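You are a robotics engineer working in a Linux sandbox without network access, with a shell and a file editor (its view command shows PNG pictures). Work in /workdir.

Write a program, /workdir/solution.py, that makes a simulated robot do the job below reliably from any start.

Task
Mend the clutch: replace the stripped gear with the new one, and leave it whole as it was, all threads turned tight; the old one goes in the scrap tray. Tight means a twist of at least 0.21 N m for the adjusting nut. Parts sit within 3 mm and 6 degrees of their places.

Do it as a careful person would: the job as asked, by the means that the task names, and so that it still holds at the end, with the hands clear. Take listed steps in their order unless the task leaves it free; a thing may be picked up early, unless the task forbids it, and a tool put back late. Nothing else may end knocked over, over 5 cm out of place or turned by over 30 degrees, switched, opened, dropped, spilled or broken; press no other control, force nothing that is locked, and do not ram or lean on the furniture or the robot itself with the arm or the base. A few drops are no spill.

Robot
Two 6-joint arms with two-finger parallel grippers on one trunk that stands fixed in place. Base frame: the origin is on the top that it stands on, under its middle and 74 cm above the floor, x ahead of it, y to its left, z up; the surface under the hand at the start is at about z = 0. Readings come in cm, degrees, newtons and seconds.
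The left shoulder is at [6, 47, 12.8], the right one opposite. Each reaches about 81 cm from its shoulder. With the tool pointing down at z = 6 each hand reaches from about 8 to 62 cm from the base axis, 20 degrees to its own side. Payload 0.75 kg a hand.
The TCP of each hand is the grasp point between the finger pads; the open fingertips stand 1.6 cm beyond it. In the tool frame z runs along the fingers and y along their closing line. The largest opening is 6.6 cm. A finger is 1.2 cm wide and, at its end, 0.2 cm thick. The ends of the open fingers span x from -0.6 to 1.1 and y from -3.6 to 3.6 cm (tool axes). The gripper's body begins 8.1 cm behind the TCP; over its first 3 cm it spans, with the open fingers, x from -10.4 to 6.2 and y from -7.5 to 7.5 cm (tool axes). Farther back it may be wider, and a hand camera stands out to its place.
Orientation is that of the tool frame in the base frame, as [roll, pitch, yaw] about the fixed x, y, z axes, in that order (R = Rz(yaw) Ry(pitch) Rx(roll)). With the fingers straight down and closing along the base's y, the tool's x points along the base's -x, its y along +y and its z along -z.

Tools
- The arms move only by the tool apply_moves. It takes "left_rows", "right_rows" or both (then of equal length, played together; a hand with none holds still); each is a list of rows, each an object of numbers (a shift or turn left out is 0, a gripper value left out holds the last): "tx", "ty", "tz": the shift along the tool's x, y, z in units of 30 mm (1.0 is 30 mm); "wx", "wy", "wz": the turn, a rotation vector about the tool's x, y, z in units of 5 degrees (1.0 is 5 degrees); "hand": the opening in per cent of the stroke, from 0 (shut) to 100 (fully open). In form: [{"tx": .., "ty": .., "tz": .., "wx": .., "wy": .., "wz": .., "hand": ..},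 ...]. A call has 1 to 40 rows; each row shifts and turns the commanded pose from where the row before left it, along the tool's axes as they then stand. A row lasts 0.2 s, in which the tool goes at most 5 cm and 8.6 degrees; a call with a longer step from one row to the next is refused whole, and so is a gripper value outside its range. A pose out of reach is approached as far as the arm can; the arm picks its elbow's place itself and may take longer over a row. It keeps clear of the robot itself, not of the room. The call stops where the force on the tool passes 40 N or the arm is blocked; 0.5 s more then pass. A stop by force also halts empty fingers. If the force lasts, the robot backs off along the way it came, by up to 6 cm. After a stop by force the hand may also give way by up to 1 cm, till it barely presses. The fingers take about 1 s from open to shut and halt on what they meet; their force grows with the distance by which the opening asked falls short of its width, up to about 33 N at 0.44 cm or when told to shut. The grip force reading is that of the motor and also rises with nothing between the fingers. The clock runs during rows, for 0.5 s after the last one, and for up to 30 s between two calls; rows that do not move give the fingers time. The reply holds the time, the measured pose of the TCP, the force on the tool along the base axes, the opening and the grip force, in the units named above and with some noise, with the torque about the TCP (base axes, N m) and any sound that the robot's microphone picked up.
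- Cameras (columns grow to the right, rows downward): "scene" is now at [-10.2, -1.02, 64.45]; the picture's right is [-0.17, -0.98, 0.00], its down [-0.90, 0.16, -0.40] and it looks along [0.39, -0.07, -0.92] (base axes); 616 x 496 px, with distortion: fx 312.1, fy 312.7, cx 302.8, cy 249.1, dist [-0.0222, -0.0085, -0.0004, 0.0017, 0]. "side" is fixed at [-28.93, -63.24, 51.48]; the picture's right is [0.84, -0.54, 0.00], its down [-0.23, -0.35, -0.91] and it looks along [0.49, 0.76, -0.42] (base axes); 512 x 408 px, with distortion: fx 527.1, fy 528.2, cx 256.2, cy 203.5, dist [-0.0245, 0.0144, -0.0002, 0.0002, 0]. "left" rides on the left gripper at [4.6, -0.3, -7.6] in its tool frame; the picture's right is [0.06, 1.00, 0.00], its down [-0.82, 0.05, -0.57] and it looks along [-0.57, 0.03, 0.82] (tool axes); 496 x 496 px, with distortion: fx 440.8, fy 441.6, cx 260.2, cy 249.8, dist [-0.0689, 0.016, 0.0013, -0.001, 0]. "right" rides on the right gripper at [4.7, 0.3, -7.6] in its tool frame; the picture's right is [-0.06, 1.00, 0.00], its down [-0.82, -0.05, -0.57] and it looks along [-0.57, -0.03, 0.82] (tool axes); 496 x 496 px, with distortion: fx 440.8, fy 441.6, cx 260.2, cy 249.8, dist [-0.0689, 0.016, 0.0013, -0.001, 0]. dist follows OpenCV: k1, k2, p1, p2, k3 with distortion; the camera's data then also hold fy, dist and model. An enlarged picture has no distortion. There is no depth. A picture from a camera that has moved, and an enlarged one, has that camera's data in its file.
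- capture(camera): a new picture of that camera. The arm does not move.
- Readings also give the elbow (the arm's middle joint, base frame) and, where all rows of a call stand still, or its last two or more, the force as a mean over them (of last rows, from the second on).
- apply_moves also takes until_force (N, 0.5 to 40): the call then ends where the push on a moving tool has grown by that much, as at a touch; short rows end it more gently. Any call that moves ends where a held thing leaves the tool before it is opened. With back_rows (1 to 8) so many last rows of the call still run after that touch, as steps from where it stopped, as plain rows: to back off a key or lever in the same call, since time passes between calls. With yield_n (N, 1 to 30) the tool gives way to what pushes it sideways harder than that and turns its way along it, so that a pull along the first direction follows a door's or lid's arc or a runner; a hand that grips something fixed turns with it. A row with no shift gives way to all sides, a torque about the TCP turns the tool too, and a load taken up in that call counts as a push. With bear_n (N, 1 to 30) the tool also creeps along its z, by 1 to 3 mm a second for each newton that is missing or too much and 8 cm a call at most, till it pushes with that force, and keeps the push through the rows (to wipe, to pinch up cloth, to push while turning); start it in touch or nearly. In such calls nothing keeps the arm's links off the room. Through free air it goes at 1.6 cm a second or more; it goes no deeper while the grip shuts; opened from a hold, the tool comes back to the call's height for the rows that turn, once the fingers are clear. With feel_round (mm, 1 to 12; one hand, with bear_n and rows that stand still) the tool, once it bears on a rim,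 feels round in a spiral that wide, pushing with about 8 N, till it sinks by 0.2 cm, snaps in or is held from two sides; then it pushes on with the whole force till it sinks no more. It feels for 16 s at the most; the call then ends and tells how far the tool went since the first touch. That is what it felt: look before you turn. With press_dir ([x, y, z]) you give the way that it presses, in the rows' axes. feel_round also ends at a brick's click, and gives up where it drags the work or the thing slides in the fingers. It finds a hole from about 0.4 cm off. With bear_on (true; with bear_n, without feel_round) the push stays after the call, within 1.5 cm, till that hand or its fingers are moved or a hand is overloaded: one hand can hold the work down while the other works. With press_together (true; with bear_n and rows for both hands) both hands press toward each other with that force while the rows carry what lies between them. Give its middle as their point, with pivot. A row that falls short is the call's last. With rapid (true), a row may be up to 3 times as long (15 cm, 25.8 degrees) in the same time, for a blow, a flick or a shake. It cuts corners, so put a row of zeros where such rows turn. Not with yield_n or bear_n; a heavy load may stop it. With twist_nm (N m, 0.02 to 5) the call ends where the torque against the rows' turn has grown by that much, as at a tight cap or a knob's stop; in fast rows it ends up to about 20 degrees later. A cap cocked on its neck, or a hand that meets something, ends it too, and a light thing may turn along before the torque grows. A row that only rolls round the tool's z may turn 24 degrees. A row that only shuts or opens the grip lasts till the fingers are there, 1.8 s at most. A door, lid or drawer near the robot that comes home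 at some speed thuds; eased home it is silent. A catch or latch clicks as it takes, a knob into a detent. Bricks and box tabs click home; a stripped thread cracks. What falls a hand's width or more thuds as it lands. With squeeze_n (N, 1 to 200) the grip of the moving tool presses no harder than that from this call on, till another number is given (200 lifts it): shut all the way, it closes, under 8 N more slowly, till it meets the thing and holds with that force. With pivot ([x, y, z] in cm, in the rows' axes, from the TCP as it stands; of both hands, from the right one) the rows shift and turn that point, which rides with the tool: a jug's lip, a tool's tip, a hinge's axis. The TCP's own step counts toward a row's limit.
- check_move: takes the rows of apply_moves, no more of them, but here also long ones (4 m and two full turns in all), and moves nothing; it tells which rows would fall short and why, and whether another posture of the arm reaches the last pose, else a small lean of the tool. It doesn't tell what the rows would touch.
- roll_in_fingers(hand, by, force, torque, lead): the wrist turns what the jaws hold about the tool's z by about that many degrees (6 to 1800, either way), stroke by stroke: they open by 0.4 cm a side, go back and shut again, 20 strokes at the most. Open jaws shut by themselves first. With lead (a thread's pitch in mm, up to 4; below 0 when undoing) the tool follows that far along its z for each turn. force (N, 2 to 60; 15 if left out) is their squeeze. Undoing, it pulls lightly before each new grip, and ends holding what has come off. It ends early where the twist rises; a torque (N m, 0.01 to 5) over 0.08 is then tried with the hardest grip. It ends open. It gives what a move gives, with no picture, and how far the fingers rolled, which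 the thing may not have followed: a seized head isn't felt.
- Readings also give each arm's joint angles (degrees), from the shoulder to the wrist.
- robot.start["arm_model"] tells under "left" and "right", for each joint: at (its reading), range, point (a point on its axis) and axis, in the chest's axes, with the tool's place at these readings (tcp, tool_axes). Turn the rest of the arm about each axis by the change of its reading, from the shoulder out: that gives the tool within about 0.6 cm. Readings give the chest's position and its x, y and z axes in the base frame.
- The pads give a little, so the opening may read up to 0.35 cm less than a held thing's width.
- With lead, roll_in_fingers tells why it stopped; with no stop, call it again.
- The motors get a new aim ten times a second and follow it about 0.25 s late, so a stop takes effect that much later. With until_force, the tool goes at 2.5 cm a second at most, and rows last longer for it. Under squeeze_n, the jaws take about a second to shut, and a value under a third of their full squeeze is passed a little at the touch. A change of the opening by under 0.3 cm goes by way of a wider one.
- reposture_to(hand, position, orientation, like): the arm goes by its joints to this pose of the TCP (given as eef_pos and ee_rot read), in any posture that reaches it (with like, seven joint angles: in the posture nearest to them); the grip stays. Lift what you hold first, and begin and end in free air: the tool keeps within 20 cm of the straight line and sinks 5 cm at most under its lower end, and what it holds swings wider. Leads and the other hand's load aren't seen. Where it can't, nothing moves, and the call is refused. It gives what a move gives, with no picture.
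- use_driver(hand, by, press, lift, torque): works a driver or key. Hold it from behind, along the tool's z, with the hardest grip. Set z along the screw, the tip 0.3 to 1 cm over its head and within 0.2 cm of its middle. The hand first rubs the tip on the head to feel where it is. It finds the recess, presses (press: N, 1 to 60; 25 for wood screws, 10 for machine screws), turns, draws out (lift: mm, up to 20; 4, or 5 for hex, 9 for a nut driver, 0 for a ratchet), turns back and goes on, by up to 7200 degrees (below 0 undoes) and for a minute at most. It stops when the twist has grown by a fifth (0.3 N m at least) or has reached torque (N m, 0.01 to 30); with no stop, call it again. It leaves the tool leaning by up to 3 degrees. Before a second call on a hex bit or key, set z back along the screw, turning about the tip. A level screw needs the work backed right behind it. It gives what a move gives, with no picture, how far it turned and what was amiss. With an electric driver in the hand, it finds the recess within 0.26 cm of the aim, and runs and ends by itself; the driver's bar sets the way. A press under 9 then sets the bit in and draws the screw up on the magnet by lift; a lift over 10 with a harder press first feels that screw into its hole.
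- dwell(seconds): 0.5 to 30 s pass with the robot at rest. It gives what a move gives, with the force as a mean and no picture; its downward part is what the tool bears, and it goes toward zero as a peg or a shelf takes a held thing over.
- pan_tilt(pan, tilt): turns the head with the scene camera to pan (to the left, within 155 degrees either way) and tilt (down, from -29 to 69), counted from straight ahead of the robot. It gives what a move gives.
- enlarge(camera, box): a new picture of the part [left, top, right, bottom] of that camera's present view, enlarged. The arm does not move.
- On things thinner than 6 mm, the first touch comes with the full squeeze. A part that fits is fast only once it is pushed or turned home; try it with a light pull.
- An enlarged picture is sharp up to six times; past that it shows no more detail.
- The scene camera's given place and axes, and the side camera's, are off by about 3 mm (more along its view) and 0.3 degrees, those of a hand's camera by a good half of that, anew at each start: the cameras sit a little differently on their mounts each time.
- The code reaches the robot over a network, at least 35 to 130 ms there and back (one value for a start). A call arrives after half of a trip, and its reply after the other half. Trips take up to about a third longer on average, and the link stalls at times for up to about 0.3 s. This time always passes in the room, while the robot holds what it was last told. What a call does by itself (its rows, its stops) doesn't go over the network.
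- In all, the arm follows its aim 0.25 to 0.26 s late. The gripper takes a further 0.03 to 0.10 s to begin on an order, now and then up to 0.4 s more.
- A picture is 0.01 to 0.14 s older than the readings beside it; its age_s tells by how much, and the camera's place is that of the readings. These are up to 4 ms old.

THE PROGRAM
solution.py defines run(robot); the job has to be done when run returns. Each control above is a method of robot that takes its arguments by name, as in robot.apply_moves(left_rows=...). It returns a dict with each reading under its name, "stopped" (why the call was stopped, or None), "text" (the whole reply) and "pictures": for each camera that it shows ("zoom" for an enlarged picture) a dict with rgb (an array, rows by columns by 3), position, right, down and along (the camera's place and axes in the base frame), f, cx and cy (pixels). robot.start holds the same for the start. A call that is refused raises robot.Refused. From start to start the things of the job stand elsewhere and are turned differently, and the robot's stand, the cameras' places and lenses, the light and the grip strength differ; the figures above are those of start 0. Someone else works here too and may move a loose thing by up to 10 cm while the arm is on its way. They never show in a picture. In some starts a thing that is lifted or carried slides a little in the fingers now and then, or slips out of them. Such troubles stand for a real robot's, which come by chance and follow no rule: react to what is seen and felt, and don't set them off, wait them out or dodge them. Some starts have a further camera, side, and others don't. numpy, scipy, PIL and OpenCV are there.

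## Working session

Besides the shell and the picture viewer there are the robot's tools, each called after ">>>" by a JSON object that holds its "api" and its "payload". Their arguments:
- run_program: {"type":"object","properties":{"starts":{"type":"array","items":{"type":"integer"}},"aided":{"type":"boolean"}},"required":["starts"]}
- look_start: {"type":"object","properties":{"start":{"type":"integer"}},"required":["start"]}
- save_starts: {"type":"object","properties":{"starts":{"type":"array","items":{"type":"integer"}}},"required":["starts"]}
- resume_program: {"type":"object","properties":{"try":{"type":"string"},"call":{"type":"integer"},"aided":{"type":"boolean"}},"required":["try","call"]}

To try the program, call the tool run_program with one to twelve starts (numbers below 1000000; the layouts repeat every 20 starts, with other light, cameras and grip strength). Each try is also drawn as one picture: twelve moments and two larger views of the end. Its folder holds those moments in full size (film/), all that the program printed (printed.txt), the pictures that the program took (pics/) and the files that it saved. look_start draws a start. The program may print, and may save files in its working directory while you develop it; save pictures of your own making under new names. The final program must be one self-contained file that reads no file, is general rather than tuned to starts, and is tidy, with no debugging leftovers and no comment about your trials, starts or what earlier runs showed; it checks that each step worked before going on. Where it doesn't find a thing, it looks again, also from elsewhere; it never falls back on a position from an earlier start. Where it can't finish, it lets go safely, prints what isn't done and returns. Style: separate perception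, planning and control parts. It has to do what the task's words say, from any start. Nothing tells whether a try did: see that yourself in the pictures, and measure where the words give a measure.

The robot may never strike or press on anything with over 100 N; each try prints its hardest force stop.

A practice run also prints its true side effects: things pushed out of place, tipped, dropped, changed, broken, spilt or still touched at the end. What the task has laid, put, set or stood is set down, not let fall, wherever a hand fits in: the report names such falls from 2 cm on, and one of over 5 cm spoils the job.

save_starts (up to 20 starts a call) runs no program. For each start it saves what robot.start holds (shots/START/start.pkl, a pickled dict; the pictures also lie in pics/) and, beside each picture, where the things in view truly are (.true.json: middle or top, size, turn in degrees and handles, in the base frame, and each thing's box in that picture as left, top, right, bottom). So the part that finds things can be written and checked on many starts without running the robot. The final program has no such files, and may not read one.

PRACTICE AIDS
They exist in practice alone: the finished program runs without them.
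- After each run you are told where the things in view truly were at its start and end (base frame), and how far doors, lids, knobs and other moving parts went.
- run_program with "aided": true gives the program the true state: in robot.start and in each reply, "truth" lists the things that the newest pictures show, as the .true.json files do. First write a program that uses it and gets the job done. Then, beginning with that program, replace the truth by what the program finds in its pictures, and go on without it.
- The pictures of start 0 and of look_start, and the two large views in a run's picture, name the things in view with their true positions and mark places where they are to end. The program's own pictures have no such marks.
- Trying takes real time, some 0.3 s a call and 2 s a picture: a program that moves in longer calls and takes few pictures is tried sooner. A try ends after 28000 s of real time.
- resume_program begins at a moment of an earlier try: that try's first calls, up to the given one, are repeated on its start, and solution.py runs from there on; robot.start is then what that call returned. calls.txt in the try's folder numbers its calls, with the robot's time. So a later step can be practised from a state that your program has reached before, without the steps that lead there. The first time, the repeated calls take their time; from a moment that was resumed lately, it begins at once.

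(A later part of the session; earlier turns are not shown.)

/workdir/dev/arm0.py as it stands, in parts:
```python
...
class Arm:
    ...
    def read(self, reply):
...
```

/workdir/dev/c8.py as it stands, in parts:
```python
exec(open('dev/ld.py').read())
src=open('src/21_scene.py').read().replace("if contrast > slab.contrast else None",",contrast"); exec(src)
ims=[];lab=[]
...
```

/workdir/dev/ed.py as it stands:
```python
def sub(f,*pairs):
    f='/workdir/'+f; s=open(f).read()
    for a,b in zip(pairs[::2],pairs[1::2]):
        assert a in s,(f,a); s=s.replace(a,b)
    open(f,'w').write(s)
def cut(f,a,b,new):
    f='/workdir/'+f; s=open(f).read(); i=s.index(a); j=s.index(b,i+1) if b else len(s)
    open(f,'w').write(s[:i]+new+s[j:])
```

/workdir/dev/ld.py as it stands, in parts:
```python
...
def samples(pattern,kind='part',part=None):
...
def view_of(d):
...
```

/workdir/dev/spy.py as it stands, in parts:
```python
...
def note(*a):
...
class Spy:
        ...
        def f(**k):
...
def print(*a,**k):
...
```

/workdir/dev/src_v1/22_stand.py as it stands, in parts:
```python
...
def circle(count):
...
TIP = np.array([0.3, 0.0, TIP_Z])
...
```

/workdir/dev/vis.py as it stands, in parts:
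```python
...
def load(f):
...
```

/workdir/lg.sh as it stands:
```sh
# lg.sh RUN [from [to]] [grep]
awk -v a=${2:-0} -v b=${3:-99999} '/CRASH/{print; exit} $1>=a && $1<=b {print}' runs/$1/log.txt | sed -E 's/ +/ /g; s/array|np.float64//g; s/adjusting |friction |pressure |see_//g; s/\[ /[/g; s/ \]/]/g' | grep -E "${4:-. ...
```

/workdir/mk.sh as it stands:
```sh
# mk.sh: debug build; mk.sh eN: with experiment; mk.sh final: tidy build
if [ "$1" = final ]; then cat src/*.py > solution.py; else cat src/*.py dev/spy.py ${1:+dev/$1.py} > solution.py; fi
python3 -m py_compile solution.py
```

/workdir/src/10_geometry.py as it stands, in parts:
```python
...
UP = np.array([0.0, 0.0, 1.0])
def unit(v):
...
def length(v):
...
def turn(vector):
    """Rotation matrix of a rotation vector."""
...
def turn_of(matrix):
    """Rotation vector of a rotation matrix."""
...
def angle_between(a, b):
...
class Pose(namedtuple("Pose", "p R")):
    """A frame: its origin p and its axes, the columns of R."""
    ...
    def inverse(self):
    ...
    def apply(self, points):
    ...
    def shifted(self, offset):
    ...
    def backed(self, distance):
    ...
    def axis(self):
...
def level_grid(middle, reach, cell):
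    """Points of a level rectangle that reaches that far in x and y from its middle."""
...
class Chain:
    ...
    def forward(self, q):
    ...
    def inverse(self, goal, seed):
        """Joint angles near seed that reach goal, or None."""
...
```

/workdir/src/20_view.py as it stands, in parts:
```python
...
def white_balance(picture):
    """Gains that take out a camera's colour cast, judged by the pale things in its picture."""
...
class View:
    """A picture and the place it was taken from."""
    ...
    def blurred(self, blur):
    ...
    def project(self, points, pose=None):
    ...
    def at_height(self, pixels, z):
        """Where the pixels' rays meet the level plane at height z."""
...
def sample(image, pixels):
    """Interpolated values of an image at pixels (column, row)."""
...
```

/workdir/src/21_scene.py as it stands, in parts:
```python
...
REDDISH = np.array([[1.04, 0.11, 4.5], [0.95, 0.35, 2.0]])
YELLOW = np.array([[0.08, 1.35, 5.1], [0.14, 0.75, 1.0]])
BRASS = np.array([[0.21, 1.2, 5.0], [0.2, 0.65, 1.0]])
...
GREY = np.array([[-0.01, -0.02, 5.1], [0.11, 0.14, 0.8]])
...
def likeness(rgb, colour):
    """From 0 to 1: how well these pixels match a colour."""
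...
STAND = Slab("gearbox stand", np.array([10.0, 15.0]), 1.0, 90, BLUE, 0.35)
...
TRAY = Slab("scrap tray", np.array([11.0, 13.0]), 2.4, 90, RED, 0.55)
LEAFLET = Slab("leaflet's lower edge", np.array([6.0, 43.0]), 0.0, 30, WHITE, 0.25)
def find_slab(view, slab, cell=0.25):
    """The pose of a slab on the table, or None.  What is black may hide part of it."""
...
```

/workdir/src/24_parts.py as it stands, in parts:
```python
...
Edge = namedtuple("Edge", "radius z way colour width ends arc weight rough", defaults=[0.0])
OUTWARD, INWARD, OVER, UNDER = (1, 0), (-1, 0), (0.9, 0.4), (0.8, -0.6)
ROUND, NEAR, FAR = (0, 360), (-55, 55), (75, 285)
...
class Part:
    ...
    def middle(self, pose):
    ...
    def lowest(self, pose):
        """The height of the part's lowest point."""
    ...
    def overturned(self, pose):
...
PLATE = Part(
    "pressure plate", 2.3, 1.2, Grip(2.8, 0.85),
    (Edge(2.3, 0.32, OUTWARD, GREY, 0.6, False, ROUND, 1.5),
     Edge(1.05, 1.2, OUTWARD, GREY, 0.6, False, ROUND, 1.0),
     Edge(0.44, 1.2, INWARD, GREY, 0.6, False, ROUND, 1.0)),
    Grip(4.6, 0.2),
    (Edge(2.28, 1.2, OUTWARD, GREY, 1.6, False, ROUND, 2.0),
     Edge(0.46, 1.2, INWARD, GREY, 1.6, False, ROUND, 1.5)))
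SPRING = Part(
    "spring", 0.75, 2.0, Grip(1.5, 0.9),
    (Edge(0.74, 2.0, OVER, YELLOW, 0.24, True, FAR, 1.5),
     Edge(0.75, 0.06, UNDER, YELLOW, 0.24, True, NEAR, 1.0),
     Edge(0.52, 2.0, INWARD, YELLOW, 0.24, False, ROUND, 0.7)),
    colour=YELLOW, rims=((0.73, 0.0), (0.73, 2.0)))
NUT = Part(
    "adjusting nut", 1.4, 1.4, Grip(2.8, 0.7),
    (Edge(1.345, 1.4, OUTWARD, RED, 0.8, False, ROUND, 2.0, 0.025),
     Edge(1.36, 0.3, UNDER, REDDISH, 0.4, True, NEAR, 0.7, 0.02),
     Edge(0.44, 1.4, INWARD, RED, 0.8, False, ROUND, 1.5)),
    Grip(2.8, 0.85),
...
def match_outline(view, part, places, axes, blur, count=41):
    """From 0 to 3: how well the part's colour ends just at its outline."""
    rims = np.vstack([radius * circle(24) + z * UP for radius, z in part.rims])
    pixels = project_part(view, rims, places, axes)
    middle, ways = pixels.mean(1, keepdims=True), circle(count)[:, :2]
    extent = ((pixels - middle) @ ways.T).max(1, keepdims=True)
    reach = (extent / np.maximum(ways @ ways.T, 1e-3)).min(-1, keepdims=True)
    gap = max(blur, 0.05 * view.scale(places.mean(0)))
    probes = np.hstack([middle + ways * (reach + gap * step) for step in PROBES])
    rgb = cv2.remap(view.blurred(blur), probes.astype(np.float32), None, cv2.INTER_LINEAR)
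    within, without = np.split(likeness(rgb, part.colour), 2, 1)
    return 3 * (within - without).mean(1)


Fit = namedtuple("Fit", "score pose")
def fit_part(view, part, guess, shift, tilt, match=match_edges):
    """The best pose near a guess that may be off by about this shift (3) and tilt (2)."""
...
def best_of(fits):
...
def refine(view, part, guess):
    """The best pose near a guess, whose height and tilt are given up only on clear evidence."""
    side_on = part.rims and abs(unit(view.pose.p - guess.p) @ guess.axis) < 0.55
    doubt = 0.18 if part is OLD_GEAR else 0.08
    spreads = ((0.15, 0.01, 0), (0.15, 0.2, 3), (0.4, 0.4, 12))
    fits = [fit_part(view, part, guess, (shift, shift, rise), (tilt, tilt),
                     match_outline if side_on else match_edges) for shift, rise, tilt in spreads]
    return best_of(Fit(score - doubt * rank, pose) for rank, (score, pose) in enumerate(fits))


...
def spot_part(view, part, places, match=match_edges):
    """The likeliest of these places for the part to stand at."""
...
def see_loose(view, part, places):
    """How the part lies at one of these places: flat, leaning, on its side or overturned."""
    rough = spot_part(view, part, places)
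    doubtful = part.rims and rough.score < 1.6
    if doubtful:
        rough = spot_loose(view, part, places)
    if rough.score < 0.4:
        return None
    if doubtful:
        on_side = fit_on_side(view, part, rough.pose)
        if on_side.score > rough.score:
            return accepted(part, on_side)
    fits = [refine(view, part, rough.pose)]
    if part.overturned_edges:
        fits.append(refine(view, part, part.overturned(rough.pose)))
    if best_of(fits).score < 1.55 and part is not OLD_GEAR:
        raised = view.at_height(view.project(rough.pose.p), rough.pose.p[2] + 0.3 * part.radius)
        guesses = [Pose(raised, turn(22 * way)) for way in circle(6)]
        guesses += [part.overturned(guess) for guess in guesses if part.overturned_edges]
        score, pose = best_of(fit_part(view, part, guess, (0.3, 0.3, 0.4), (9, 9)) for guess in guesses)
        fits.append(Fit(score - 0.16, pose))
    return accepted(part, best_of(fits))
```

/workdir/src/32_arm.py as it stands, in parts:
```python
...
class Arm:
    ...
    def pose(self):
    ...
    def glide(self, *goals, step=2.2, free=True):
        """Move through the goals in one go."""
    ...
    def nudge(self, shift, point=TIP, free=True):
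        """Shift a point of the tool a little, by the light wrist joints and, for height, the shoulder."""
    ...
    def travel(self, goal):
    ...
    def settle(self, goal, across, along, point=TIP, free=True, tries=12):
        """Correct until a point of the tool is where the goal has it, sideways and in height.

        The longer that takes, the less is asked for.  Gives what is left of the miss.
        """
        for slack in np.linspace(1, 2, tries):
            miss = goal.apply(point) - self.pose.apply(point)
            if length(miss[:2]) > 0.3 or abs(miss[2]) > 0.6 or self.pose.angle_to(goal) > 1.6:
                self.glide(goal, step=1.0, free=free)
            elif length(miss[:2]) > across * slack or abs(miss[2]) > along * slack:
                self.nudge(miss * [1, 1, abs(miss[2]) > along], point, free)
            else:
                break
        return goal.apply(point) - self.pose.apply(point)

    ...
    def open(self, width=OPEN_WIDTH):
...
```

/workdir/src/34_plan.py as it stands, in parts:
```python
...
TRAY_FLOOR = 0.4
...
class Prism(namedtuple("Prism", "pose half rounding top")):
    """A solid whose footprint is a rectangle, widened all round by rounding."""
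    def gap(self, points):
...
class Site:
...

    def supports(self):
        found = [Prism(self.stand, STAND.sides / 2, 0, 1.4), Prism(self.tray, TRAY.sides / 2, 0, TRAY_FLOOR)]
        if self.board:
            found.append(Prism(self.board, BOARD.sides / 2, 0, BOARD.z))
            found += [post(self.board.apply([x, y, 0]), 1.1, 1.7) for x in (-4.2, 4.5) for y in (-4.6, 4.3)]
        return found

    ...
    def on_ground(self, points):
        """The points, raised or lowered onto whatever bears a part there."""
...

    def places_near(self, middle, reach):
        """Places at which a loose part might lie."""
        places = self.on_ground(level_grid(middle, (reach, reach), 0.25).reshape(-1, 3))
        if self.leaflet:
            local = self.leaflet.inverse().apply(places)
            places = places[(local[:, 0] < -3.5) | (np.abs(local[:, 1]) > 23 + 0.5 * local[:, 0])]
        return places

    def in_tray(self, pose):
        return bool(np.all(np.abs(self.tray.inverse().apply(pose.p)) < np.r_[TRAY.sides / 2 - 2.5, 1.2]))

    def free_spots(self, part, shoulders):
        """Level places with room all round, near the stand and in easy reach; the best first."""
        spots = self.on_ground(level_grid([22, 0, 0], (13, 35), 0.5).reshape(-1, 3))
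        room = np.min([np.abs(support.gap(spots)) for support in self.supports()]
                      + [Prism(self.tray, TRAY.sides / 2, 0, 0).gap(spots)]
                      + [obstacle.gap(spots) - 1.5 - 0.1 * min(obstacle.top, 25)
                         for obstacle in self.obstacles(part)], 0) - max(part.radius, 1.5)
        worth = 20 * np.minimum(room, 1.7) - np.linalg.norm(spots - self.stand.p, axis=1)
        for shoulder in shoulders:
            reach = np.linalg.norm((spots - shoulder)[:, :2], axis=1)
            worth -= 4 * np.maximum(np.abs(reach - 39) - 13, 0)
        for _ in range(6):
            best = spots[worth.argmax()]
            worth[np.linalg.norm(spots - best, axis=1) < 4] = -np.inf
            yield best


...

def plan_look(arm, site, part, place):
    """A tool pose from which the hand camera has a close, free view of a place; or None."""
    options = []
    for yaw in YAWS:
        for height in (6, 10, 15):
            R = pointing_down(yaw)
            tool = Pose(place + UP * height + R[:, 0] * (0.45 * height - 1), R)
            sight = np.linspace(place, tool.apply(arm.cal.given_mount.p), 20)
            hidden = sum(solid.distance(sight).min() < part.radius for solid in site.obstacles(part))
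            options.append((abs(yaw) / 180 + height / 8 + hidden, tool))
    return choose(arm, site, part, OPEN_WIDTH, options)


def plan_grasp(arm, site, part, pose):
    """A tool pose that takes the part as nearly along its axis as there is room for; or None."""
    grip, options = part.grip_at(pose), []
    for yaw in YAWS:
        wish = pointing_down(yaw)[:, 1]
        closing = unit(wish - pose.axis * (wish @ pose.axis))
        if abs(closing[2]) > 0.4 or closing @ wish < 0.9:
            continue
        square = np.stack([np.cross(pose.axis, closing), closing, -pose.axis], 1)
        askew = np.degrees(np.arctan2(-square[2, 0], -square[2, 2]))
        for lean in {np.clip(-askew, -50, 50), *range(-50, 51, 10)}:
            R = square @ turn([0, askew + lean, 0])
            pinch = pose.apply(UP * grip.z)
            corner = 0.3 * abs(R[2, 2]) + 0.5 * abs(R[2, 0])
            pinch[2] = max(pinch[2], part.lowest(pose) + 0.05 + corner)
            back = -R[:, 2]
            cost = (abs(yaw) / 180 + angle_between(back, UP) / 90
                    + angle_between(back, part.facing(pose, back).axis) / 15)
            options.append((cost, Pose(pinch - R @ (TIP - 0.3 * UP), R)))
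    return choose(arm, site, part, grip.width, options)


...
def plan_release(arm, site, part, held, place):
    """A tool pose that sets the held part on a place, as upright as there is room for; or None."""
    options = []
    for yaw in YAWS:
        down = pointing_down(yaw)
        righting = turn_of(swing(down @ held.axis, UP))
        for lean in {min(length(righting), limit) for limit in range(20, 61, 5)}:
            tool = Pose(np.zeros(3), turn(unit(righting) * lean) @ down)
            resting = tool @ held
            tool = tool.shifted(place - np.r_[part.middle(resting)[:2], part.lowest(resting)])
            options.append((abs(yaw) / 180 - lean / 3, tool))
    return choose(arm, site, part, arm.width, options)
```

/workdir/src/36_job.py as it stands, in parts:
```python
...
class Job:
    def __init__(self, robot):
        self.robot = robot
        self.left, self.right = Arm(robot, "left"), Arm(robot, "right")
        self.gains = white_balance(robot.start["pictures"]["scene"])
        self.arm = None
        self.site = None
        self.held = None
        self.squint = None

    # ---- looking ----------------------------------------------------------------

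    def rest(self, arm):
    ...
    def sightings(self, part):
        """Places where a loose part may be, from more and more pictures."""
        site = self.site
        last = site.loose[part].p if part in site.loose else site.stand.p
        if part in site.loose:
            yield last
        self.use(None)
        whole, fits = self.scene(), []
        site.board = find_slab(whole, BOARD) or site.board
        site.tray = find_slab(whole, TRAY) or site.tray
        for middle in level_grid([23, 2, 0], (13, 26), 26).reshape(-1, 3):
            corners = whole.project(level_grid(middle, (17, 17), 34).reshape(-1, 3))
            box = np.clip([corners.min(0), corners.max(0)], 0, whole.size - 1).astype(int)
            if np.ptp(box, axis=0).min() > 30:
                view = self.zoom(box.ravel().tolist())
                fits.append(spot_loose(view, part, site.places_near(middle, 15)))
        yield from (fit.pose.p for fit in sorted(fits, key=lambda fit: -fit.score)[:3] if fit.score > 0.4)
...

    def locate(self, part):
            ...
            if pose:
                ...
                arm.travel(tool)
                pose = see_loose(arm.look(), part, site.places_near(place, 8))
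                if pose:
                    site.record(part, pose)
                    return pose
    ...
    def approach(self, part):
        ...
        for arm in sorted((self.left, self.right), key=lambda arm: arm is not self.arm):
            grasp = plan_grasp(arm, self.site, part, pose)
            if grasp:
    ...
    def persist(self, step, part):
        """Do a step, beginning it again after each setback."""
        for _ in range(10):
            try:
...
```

View /workdir/pics/m.png

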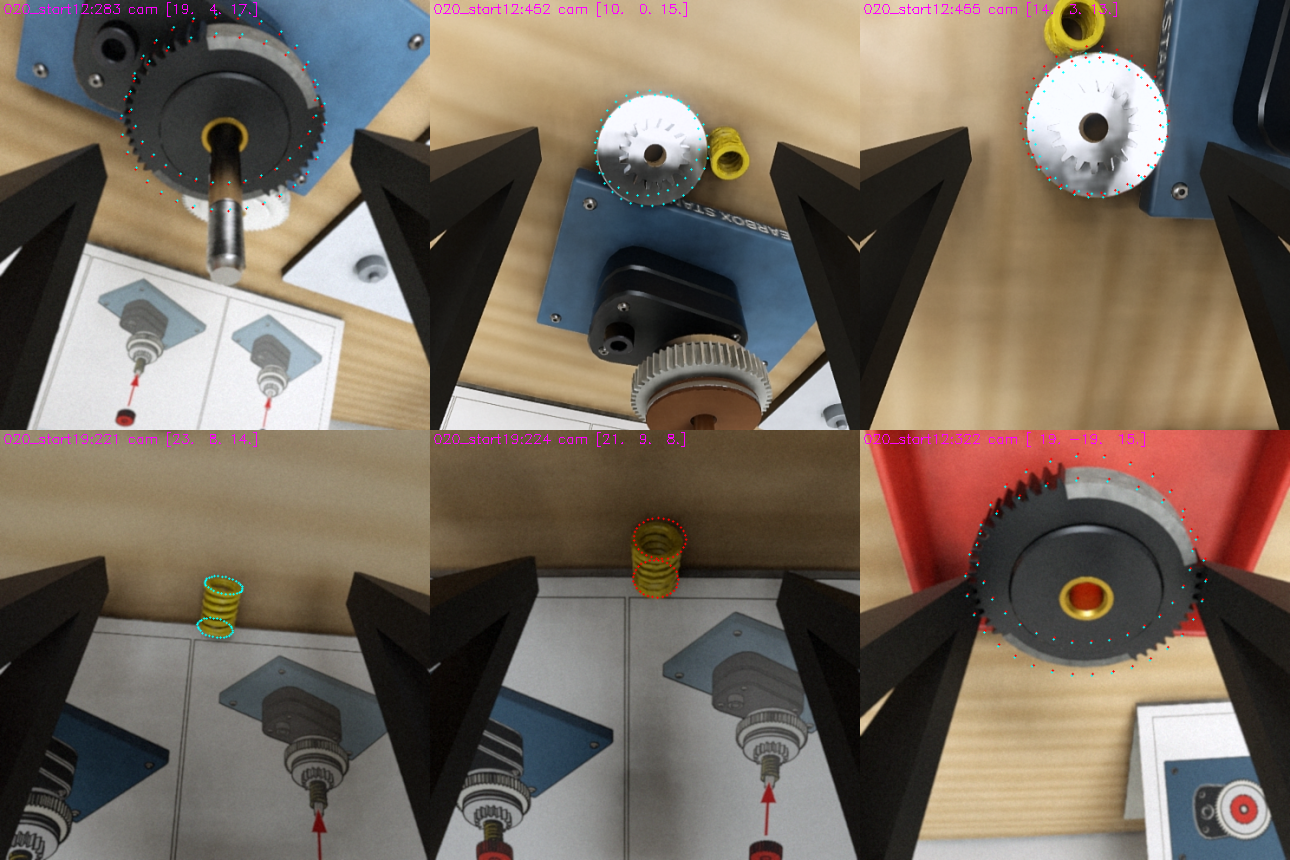

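```bash
cd /workdir && cat > dev/e13.py <<'E'

def main(robot):
    job=Job(robot); job.rest(job.left); job.rest(job.right); a=job.right
    for q in ([66,44.14,51.31,-11.43,77.9,43.83],):
        g=a.chain.forward(np.array(q)); a.travel(g.backed(1.8))
        for k in range(7):
            a.glide(g,step=.5,free=False); note('down',a.q-q,a.pose.p-g.p,a.force)
            for j in range(2):
                q0=a.q; m=g.apply(TIP)-a.pose.apply(TIP); a.nudge(m,free=False); note('  nud',m,a.q-q0,a.pose.p-g.p)
            a.glide(g.backed(5)); a.glide(g.backed(1.8)); note('up',a.pose.p-g.backed(1.8).p,a.band[:,1:3].T.ravel())
E
sh mk.sh e13
```

```text
(no output)
```

>>> {"api": "run_program", "payload": {"starts": [12], "aided": true}}

```text
start 12: the program ran to its end; ended at 89 s after 38 calls; force stops 0; side effects: none; picture: runs/021_start12/film.png
truly, at the start (base frame, cm): new gear middle [31.3, 11.2, 1.5], turned 36.0 degrees; friction disc middle [24.5, 7.0, 7.6], turned -90.0 degrees; pressure plate middle [24.5, 7.0, 8.5], turned -90.0 degrees; clutch spring middle [24.5, 7.0, 10.1], turned -90.0 degrees; adjusting nut middle [24.5, 7.0, 11.8], turned -90.0 degrees; stripped gear middle [24.5, 7.0, 6.7], turned -90.0 degrees; scrap tray top [25.5, -18.3, 0.4], turned -97.0 degrees; peg board middle [28.4, 27.0, 1.1], turned -91.0 degrees; scrap tray middle [25.5, -18.3, 1.4], turned -97.0 degrees; gearbox stand middle [24.5, 7.0, 6.1], turned -90.0 degrees; clutch leaflet middle [49.4, 5.2, 13.3], turned -91.0 degrees
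truly, at the end (base frame, cm): new gear middle [31.3, 11.2, 1.5], turned 36.0 degrees; friction disc middle [24.5, 7.0, 7.6], turned -90.0 degrees; pressure plate middle [24.5, 7.0, 8.5], turned -90.0 degrees; clutch spring middle [24.5, 7.0, 10.1], turned -90.0 degrees; adjusting nut middle [24.5, 7.0, 11.8], turned -90.0 degrees; stripped gear middle [24.5, 7.0, 6.7], turned -90.0 degrees; scrap tray top [25.5, -18.3, 0.4], turned -97.0 degrees; gearbox stand middle [24.5, 7.0, 6.1], turned -90.0 degrees; clutch leaflet middle [49.4, 5.2, 13.3], turned -91.0 degrees; scrap tray middle [25.5, -18.3, 1.4], turned -97.0 degrees; peg board middle [28.4, 27.0, 1.1], turned -91.0 degrees
```

```bash
cd /workdir && sh lg.sh 021_start12 0 999 'down|nud |up'
```

```text
 4 22 down [0.39 -0.2 -0.5 -0.31 0.48 0.43] [-0.23 0.18 0.49] [1. 4.1 1.6]
 5 24 nud [0.22 -0.18 -0.49] [0.15 0.58 -0.36 -0.87 0.59 0.07] [-0.13 0.03 0.15]
 6 25 nud [0.1 -0. -0.15] [0.04 0.37 -0.86 -0.48 0.53 -0.04] [0.03 0.09 0.28]
 8 30 up [-0.16 0.15 0.19] [-1.82 0.21 -0.13 0.49]
 9 32 down [0.08 -0.09 -0.19 -0.01 0.29 0.13] [-0.08 0.02 0.19] [4.5 8.3 2.3]
 10 34 nud [0.08 -0.02 -0.19] [-0.03 -0.07 0.09 -0.48 -0.01 -0.1] [0.08 -0.08 0.24]
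 11 35 nud [-0.1 0.09 -0.24] [0.09 -0.01 -0.38 0.13 0.16 0.18] [0. 0.06 0.45]
 13 40 up [-0.06 0.06 0.28] [-1.82 0.28 -0.27 0.49]
 14 42 down [0.09 -0.29 0.04 0.09 0.01 -0.07] [-0.11 0.06 0.26] [-1.7 -5.9 -2.1]
 15 44 nud [0.1 -0.07 -0.26] [0.01 0.54 -0.62 -0.5 0.54 -0.] [0.05 -0. 0.08]
 16 45 nud [-0.06 0.01 -0.08] [0.05 0.03 -0.18 0.07 0.23 -0.] [-0.02 0.02 0.14]
 18 50 up [-0.14 0.08 0.2] [-2.01 0.23 -0.13 0.68]
 19 52 down [-0.01 -0.15 0.02 -0.19 -0.13 -0.07] [0.08 0.02 0.16] [-1.4 -2. -1.]
 20 54 nud [-0.09 -0.02 -0.16] [0.03 0.43 -0.43 0.26 0.45 0.04] [-0.03 0.04 -0.07]
 21 55 nud [0.03 -0.03 0.07] [0.04 -0.03 -0.39 -0.21 0.23 0.12] [0.03 0.1 0.19]
 23 60 up [-0.14 -0.04 0.22] [-1.93 0.29 -0.3 0.72]
 24 62 down [-0.03 -0.04 0.03 -0.14 0.12 -0.] [0.05 -0.08 0.03] [-0.7 -2.8 -0.6]
 25 64 nud [-0.06 0.09 -0.03] [-0.04 0.06 -0.13 0.09 -0.29 -0.05] [0.11 0.05 0.05]
 26 65 nud [-0.12 -0.05 -0.05] [0.02 -0.04 0. 0.06 0.28 0.08] [0.04 -0.02 0.08]
 28 70 up [0.03 0. 0.05] [-1.92 0.37 -0.39 0.58]
 29 72 down [-0.08 -0.11 0.02 -0.04 -0.18 -0.16] [0.1 0.02 0.11] [2.4 4.4 -1.2]
 30 73 nud [-0.11 -0.02 -0.11] [-0.03 -0. 0.01 0.34 0.37 -0.03] [-0.03 -0.07 0.07]
 31 75 nud [0.03 0.07 -0.07] [0.03 -0. -0.25 -0.21 0.18 0.04] [0.02 -0.05 0.22]
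 33 79 up [0.06 0.04 0.24] [-2.04 0.3 -0.2 0.86]
 34 82 down [-0.02 -0.13 0.31 0.13 0.09 -0.04] [-0.08 -0.12 -0.05] [-1.9 -4.5 -2.7]
 35 83 nud [0.08 0.13 0.05] [0.03 -0.5 0.34 -0.14 -0.53 0.16] [-0.03 -0.04 0.29]
 36 85 nud [0.02 0.03 -0.29] [-0.04 0.07 0.28 -0. -0.23 -0.08] [-0.01 -0.09 0.07]
 38 89 up [-0.11 -0.08 -0.02] [-2.11 0.3 -0.08 0.85]
```

```bash
cd /workdir && export OMP_NUM_THREADS=1 OPENBLAS_NUM_THREADS=1 && cat > dev/f2.py <<'E'
exec(open('dev/ld.py').read())
for d in list(samples('020_start19',part='spring'))[-2:]:
    v=view_of(d); g=Pose(*d['guess'])
    for m in (match_edges,match_outline):
        print([ (round(f.score,2),f.pose.p-g.p,f.pose.axis) for f in [fit_part(v,SPRING,g,(s,s,r),(t,t),m) for s,r,t in ((0.15, 0.01, 0), (0.4, 0.4, 12))]])
    px=v.project(np.array([SPRING.middle(g)+UP*.75,SPRING.middle(g)+[0,2,-.75],SPRING.middle(g)+[-3,0,-.75]])); c=sample(v.blurred(3),px); l=np.log(c+12); print(c,l[:,0]-l[:,1],l[:,1]-l[:,2],likeness(c,YELLOW))
def fins(v,pose):
    top=pose.p if pose.axis[2]<0 else pose.apply(UP*1.2); out=[]
    for r in (1.25,1.9):
        ring=sample(v.blurred(1).mean(2),v.project(top+r*circle(128)@pose.R.T)); S=np.abs(np.fft.rfft(ring))/64
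        out.append((int(S[8:].argmax()+8),round(S[8:].max(),1),round(np.log1p(3*np.gradient(ring[::3])**2/80).mean(),2)))
    return np.array(out).ravel()
for d in list(samples('020_start12','loose','plate'))[:3]+list(samples('01[79]*','loose','plate'))+[d for d in samples('017*','part','plate') if d['who']=='locate']:
    v=view_of(d); print(d['run'],d['n'],d['truth']['tilt'],fins(v,Pose(*d['got'])))
E
python3 dev/f2.py
```

```text
[(0.68, array([ 0.  , -0.09,  0.03]), array([ 0.99, -0.11,  0.  ])), (1.0, array([ 0.09, -0.12,  0.25]), array([ 0.98, -0.07, -0.18]))]
[(1.21, array([ 0.  , -0.06, -0.  ]), array([ 0.99, -0.11,  0.  ])), (1.55, array([ 2.07, -0.29, -0.17]), array([ 0.84, -0.09, -0.54]))]
[[93.38 79.21 19.89]
 [68.98 53.88 34.1 ]
 [89.75 71.9  48.48]] [0.14 0.21 0.19] [1.05 0.36 0.33] [0.73 0.02 0.04]
[(0.66, array([ 0.  , -0.1 ,  0.05]), array([ 0.99, -0.11,  0.  ])), (0.99, array([ 0.11, -0.16,  0.22]), array([ 0.98, -0.08, -0.16]))]
[(1.16, array([-0.  , -0.13,  0.02]), array([ 0.99, -0.11, -0.  ])), (1.48, array([ 2.22, -0.31, -0.24]), array([ 0.83, -0.03, -0.56]))]
[[96.12 81.16 16.96]
 [69.1  54.32 34.27]
 [88.06 69.86 47.15]] [0.15 0.2  0.2 ] [1.17 0.36 0.32] [0.81 0.03 0.03]
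020_start12 235 0 [11.   14.7   2.15  8.    3.3   0.88]
020_start12 407 0 [11.   15.3   2.14  8.    3.1   0.84]Traceback (most recent call last):
  File "/workdir/dev/f2.py", line 14, in <module>
    v=view_of(d); print(d['run'],d['n'],d['truth']['tilt'],fins(v,Pose(*d['got'])))
                                                                  ~~~~^^^^^^^^^^^
TypeError: __main__.Pose() argument after * must be an iterable, not NoneType
```

```bash
cd /workdir && export OMP_NUM_THREADS=1 OPENBLAS_NUM_THREADS=1 && cat > dev/f2.py <<'E'
exec(open('dev/ld.py').read())
def fins(v,pose):
    top=pose.p if pose.axis[2]<0 else pose.apply(UP*1.2); out=[]
    for r in (1.1,1.25,1.4,1.9):
        ring=sample(v.blurred(1).mean(2),v.project(top+r*circle(128)@pose.R.T)); S=np.abs(np.fft.rfft(ring))/64
        out.append('%d %.1f/%.1f'%(int(S[8:].argmax()+8),S[8:].max(),length(S[9:45])))
    return ' | '.join(out)
for d in list(samples('020_start12','loose','plate'))[:7]+list(samples('01[79]*','loose','plate'))+[d for d in samples('017*','part','plate') if d['who']=='locate']:
    if d['got']: v=view_of(d); print(d['run'],d['n'],d['truth']['tilt'],fins(v,Pose(*d['got'])))
for d in samples('018*','liez','plate'):
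    v=view_of(d); p=see_loose(v,PLATE,level_grid(np.r_[d['truth']['centre'][:2],d['ground']],(3,3),.25).reshape(-1,3)); print(d['truth']['tilt'],fins(v,p))
E
python3 dev/f2.py
```

```text
020_start12 235 0 14 15.2/34.0 | 11 14.7/35.3 | 13 7.5/19.3 | 8 3.3/5.0
020_start12 407 0 14 15.0/29.4 | 11 15.3/32.5 | 13 9.3/21.6 | 8 3.1/4.5
020_start12 438 19 9 5.5/11.6 | 21 6.3/18.7 | 8 8.2/18.1 | 8 7.7/11.9
020_start12 452 19 11 9.4/21.3 | 13 8.8/21.6 | 13 9.3/17.7 | 8 8.5/10.0
020_start12 466 19 10 3.7/8.0 | 16 4.5/13.4 | 15 6.7/15.9 | 9 6.2/11.6
020_start12 476 19 16 11.1/20.4 | 16 12.9/24.8 | 11 6.7/15.7 | 9 6.7/10.6
019_start15 226 0 11 12.3/26.7 | 11 15.5/32.3 | 14 7.6/17.5 | 10 1.6/3.1
019_start15 358 0 17 12.8/30.0 | 11 17.0/38.6 | 14 7.8/19.1 | 10 1.9/3.9
019_start16 269 0 17 11.2/25.5 | 11 12.7/26.2 | 13 9.4/16.9 | 8 2.2/2.8
019_start16 290 0 14 14.2/30.5 | 11 13.2/32.3 | 13 7.5/16.7 | 8 3.1/3.5
019_start16 434 0 14 13.2/27.7 | 14 12.6/30.7 | 13 6.6/14.2 | 10 3.4/4.6
017_start11 252 0 14 12.8/28.8 | 11 15.6/32.3 | 8 6.9/14.7 | 10 2.1/3.7
017_start11 378 0 16 21.6/29.3 | 16 28.5/40.5 | 16 15.1/27.9 | 9 7.6/15.8
017_start13 222 0 11 12.2/31.8 | 11 17.8/34.6 | 10 6.9/17.8 | 9 1.1/3.3
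017_start13 341 0 14 12.6/31.4 | 11 17.9/34.4 | 14 7.4/18.3 | 25 1.1/3.2
017_start23 229 14 16 15.8/24.4 | 16 18.0/34.2 | 10 8.0/16.0 | 8 2.4/2.8
017_start23 373 13 16 17.6/26.7 | 11 20.8/39.2 | 10 10.5/20.0 | 10 2.6/3.9
017_start28 241 0 14 18.8/34.0 | 14 15.3/32.1 | 13 8.4/16.6 | 8 2.4/4.9
017_start28 378 0 14 17.1/32.8 | 14 14.6/34.7 | 14 7.1/18.1 | 8 3.2/3.5
180 13 0.2/0.3 | 9 0.2/0.4 | 17 0.1/0.3 | 12 1.8/3.6
```

```bash
cd /workdir && export OMP_NUM_THREADS=1 OPENBLAS_NUM_THREADS=1 && python3 - <<'E'
exec(open('dev/ed.py').read())
sub('src/24_parts.py','''     Edge(0.46, 1.2, INWARD, GREY, 1.6, False, ROUND, 1.5)))''','''     Edge(1.2, 1.2, NO_EDGE, GREY, 1.6, False, ROUND, 1.3),
     Edge(0.46, 1.2, INWARD, GREY, 1.6, False, ROUND, 1.5)))''',
'OUTWARD, INWARD, OVER, UNDER = (1, 0), (-1, 0), (0.9, 0.4), (0.8, -0.6)','OUTWARD, INWARD, OVER, UNDER, NO_EDGE = (1, 0), (-1, 0), (0.9, 0.4), (0.8, -0.6), (0, 0)',
'From 0 to 3: how','From 0 to 4: how','return 3 * (within','return 4 * (within',
'''    side_on = part.rims and abs(unit(view.pose.p - guess.p) @ guess.axis) < 0.55
''','''    if part.rims and abs(guess.axis[2]) < 0.1:
        return fit_part(view, part, guess, (0, 0.15, 0.15), (0, 4), match_outline)
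''','''    fits = [fit_part(view, part, guess, (shift, shift, rise), (tilt, tilt),
                     match_outline if side_on else match_edges) for shift, rise, tilt in spreads]
''','''    fits = [fit_part(view, part, guess, (shift, shift, rise), (tilt, tilt))
            for shift, rise, tilt in spreads]
''')
sub('src/21_scene.py','YELLOW = np.array([[0.08, 1.35, 5.1], [0.14, 0.75, 1.0]])','YELLOW = np.array([[0.1, 1.3, 4.9], [0.16, 0.7, 1.5]])')
E
cat > dev/f3.py <<'E'
exec(open('dev/ld.py').read())
from multiprocessing import Pool
cv2.setNumThreads(1)
def f(d):
    v=view_of(d); part=PLATE; c=np.array(d['truth']['centre'])
    places=d['places'].astype(float) if 'places' in d else level_grid(np.r_[c[:2],d['ground'] if 'ground' in d else d['guess'][0][2]],(3,3),.25).reshape(-1,3)
    rough=spot_part(v,part,places); raised = v.at_height(v.project(rough.pose.p), rough.pose.p[2] + 0.3 * part.radius)
    G=[Pose(raised, turn(22 * way)) for way in circle(6)]; out=[]
    for flat,gs in ((rough.pose,G),(part.overturned(rough.pose),[part.overturned(g) for g in G])):
        b=best_of(fit_part(v, part, g, (0.3, 0.3, 0.4), (9, 9)) for g in gs); out.append('%.2f %.2f dz %.2f t%.0f'%(refine(v,part,flat).score,b.score,part.middle(b.pose)[2]-c[2],angle_between(b.pose.axis,UP)))
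    return '%s %d %d %s'%(d['run'],d['n'],d['truth']['tilt'],' | '.join(out))
D=[d for d in list(samples('020_start12','loose','plate'))[:7]+[d for d in samples('017_start23','part','plate') if d['who']=='locate'] if d['got']]+list(samples('018*','liez','plate'))
print('\n'.join(Pool().map(f,D)))
E
python3 dev/f3.py
```

```text
020_start12 235 0 2.01 2.01 dz -0.05 t1 | 1.39 1.55 dz -1.24 t168
020_start12 407 0 2.00 2.00 dz -0.04 t1 | 1.40 1.57 dz -1.20 t167
020_start12 438 19 1.34 1.56 dz 0.03 t19 | 1.34 1.44 dz -0.55 t166
020_start12 452 19 1.34 1.60 dz 0.09 t20 | 1.21 1.37 dz -0.37 t165
020_start12 466 19 1.32 1.50 dz 0.02 t19 | 1.32 1.42 dz -0.57 t166
020_start12 476 19 1.42 1.67 dz 0.02 t20 | 1.37 1.47 dz -0.45 t166
017_start23 229 14 1.90 1.99 dz -0.12 t14 | 1.48 1.57 dz -1.24 t158
017_start23 373 13 1.90 1.98 dz -0.11 t13 | 1.47 1.56 dz -1.31 t159
018_start1 286 180 1.39 1.40 dz 0.54 t0 | 1.72 1.73 dz 0.16 t179
```

```bash
cd /workdir && export OMP_NUM_THREADS=1 OPENBLAS_NUM_THREADS=1 && python3 - <<'E'
exec(open('dev/ed.py').read())
sub('src/24_parts.py','Fit(score - 0.16, pose)','Fit(score - 0.12, pose)')
sub('src/32_arm.py','''        The longer that takes, the less is asked for.  Gives what is left of the miss.
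        """
''','''        The longer that takes, the less is asked for.  Where the tool may touch something, the
        bands are not learnt and only a little extra push is added.  Gives the remaining miss.
        """
        extra = np.zeros(3)
''','self.glide(goal, step=1.0, free=free)','self.glide(goal.shifted(extra), step=1.0, free=free)',
'''                self.nudge(miss * [1, 1, abs(miss[2]) > along], point, free)
            else:
                break
''','''                self.nudge((miss + extra) * [1, 1, abs(miss[2]) > along], point, free)
            else:
                break
            extra[2] = 0 if free else np.clip(extra[2] + 0.4 * (goal.p - self.pose.p)[2], -0.3, 0.3)
''')
sub('src/34_plan.py','''def plan_look(arm, site, part, place):''','''def detour(yaw, favoured=0):
    """The cost of turning the hand away from a favoured yaw."""
    return abs((yaw - favoured + 180) % 360 - 180) / 180


def plan_look(arm, site, part, place, favoured):''','abs(yaw) / 180 + height / 8','detour(yaw, favoured) + height / 8',
'def plan_grasp(arm, site, part, pose):','def plan_grasp(arm, site, part, pose, favoured):','cost = (abs(yaw) / 180 + angle','cost = (detour(yaw, favoured) + angle','abs(yaw) / 180 - lean / 3','detour(yaw) - lean / 3')
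sub('src/36_job.py','plan_look(arm, site, part, place)','plan_look(arm, site, part, place, self.yaw)','plan_grasp(arm, self.site, part, pose)','plan_grasp(arm, self.site, part, pose, self.yaw)',
'''        self.squint = None
''','''        self.squint = None
        self.yaw = 0
''','''beginning it again after each setback."""
        for _ in range(10):''','''beginning it again, from another side, after each setback."""
        for self.yaw in (0, 0, -60, 45, -120, 90, -30, 165, 20, -90, 120, 0):''','.p[2] < -0.6 \\','.p[2] < -0.85 \\')
E
cat > dev/f4.py <<'E'
exec(open('dev/ld.py').read())
from multiprocessing import Pool
cv2.setNumThreads(1)
def f(d):
    v=view_of(d); out=[]
    for part in (NUT,SPRING):
        p=see_loose(v,part,d['places'].astype(float))
        if p and p.axis[2]<.99: out.append((d['run'],d['n'],part.name,p.p,p.axis))
    return out
D=[d for d in samples('020_start1[478]','loose') if 'gear' in d['part'] or 'disc' in d['part']]
print(len(D)); [print(o) for o in Pool().map(f,D) if o]
E
python3 dev/f4.py; sh mk.sh e12
```

```text
22
[('020_start14', 315, 'adjusting nut', array([24.  , -7.13,  1.8 ]), array([ 0.46, -0.89, -0.  ]))]
[('020_start14', 357, 'adjusting nut', array([19.85, -6.3 ,  1.8 ]), array([-0.42, -0.91,  0.  ])), ('020_start14', 357, 'spring', array([17.69,  0.91, -0.3 ]), array([-0.23, -0.1 ,  0.97]))]
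[('020_start14', 392, 'adjusting nut', array([19.93, -6.24,  1.8 ]), array([-0.42, -0.91,  0.  ])), ('020_start14', 392, 'spring', array([17.75,  0.66,  0.1 ]), array([-0.45,  0.  ,  0.89]))]
[('020_start14', 721, 'adjusting nut', array([24.12, -7.3 ,  1.8 ]), array([ 0.45, -0.89,  0.  ]))]
[('020_start17', 246, 'spring', array([22.04, -2.95, -1.01]), array([-0.3 ,  0.37,  0.88]))]
[('020_start17', 328, 'spring', array([22.15, -3.09, -1.38]), array([-0.27,  0.38,  0.88]))]
[('020_start18', 279, 'adjusting nut', array([ 26.53, -21.52,   1.4 ]), array([-0.42, -0.91,  0.  ]))]
[('020_start18', 590, 'adjusting nut', array([ 26.58, -21.52,   1.4 ]), array([-0.41, -0.91,  0.  ]))]
```

```bash
cd /workdir && python3 - <<'E'
exec(open('dev/ed.py').read())
cut('src/34_plan.py','    def places_near(','    def in_tray(','''    def plausible(self, part, places):
        """Rules out the leaflet's drawings of the parts, and the tray that is as red as the nut."""
        fine = (self.tray_floor().gap(places) > 1.0) | (part is not NUT)
        if self.leaflet:
            ahead, aside, _ = self.leaflet.inverse().apply(places).T
            fine &= (ahead < -2.5) | (np.abs(aside) > 23 + 0.5 * ahead)
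        return fine

    def places_near(self, part, middle, reach):
        """Places at which a loose part might lie."""
        places = self.on_ground(level_grid(middle, (reach, reach), 0.25).reshape(-1, 3))
        return places[self.plausible(part, places)]

''')
sub('src/34_plan.py','''    def supports(self):
        found = [Prism(self.stand, STAND.sides / 2, 0, 1.4), Prism(self.tray, TRAY.sides / 2, 0, TRAY_FLOOR)]
''','''    def tray_floor(self):
        return Prism(self.tray, TRAY.sides / 2, 0, TRAY_FLOOR)

    def supports(self):
        found = [Prism(self.stand, STAND.sides / 2, 0, 1.4), self.tray_floor()]
''','[Prism(self.tray, TRAY.sides / 2, 0, 0).gap(spots)]','[self.tray_floor().gap(spots)]')
sub('src/36_job.py','site.places_near(middle, 15)','site.places_near(part, middle, 15)','''site.places_near(place, 8))
                if pose:
''','''site.places_near(part, place, 8))
                if pose and part.lowest(pose) > -0.6 and site.plausible(part, part.middle(pose)):
''')
E
cat > dev/f5.py <<'E'
exec(open('dev/ld.py').read())
for s in (19,0,12):
    st=pickle.load(open(f'shots/{s}/start.pkl','rb')); p=st['pictures']['scene']; l=find_slab(View(p,white_balance(p)),LEAFLET); print(l and (l.p,turn_of(l.R),l.inverse().apply([30.6,8.1,0])))
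E
python3 dev/f5.py; sh mk.sh e12
```

```text
(array([35.25,  7.  ,  0.  ]), array([ 0.,  0., -1.]), array([-4.67,  1.02,  0.  ]))
(array([33.25,  9.  ,  0.  ]), array([0., 0., 1.]), array([-2.67, -0.85,  0.  ]))
(array([42.75,  5.25,  0.  ]), array([ 0.,  0., -1.]), array([-12.2 ,   2.64,   0.  ]))
```

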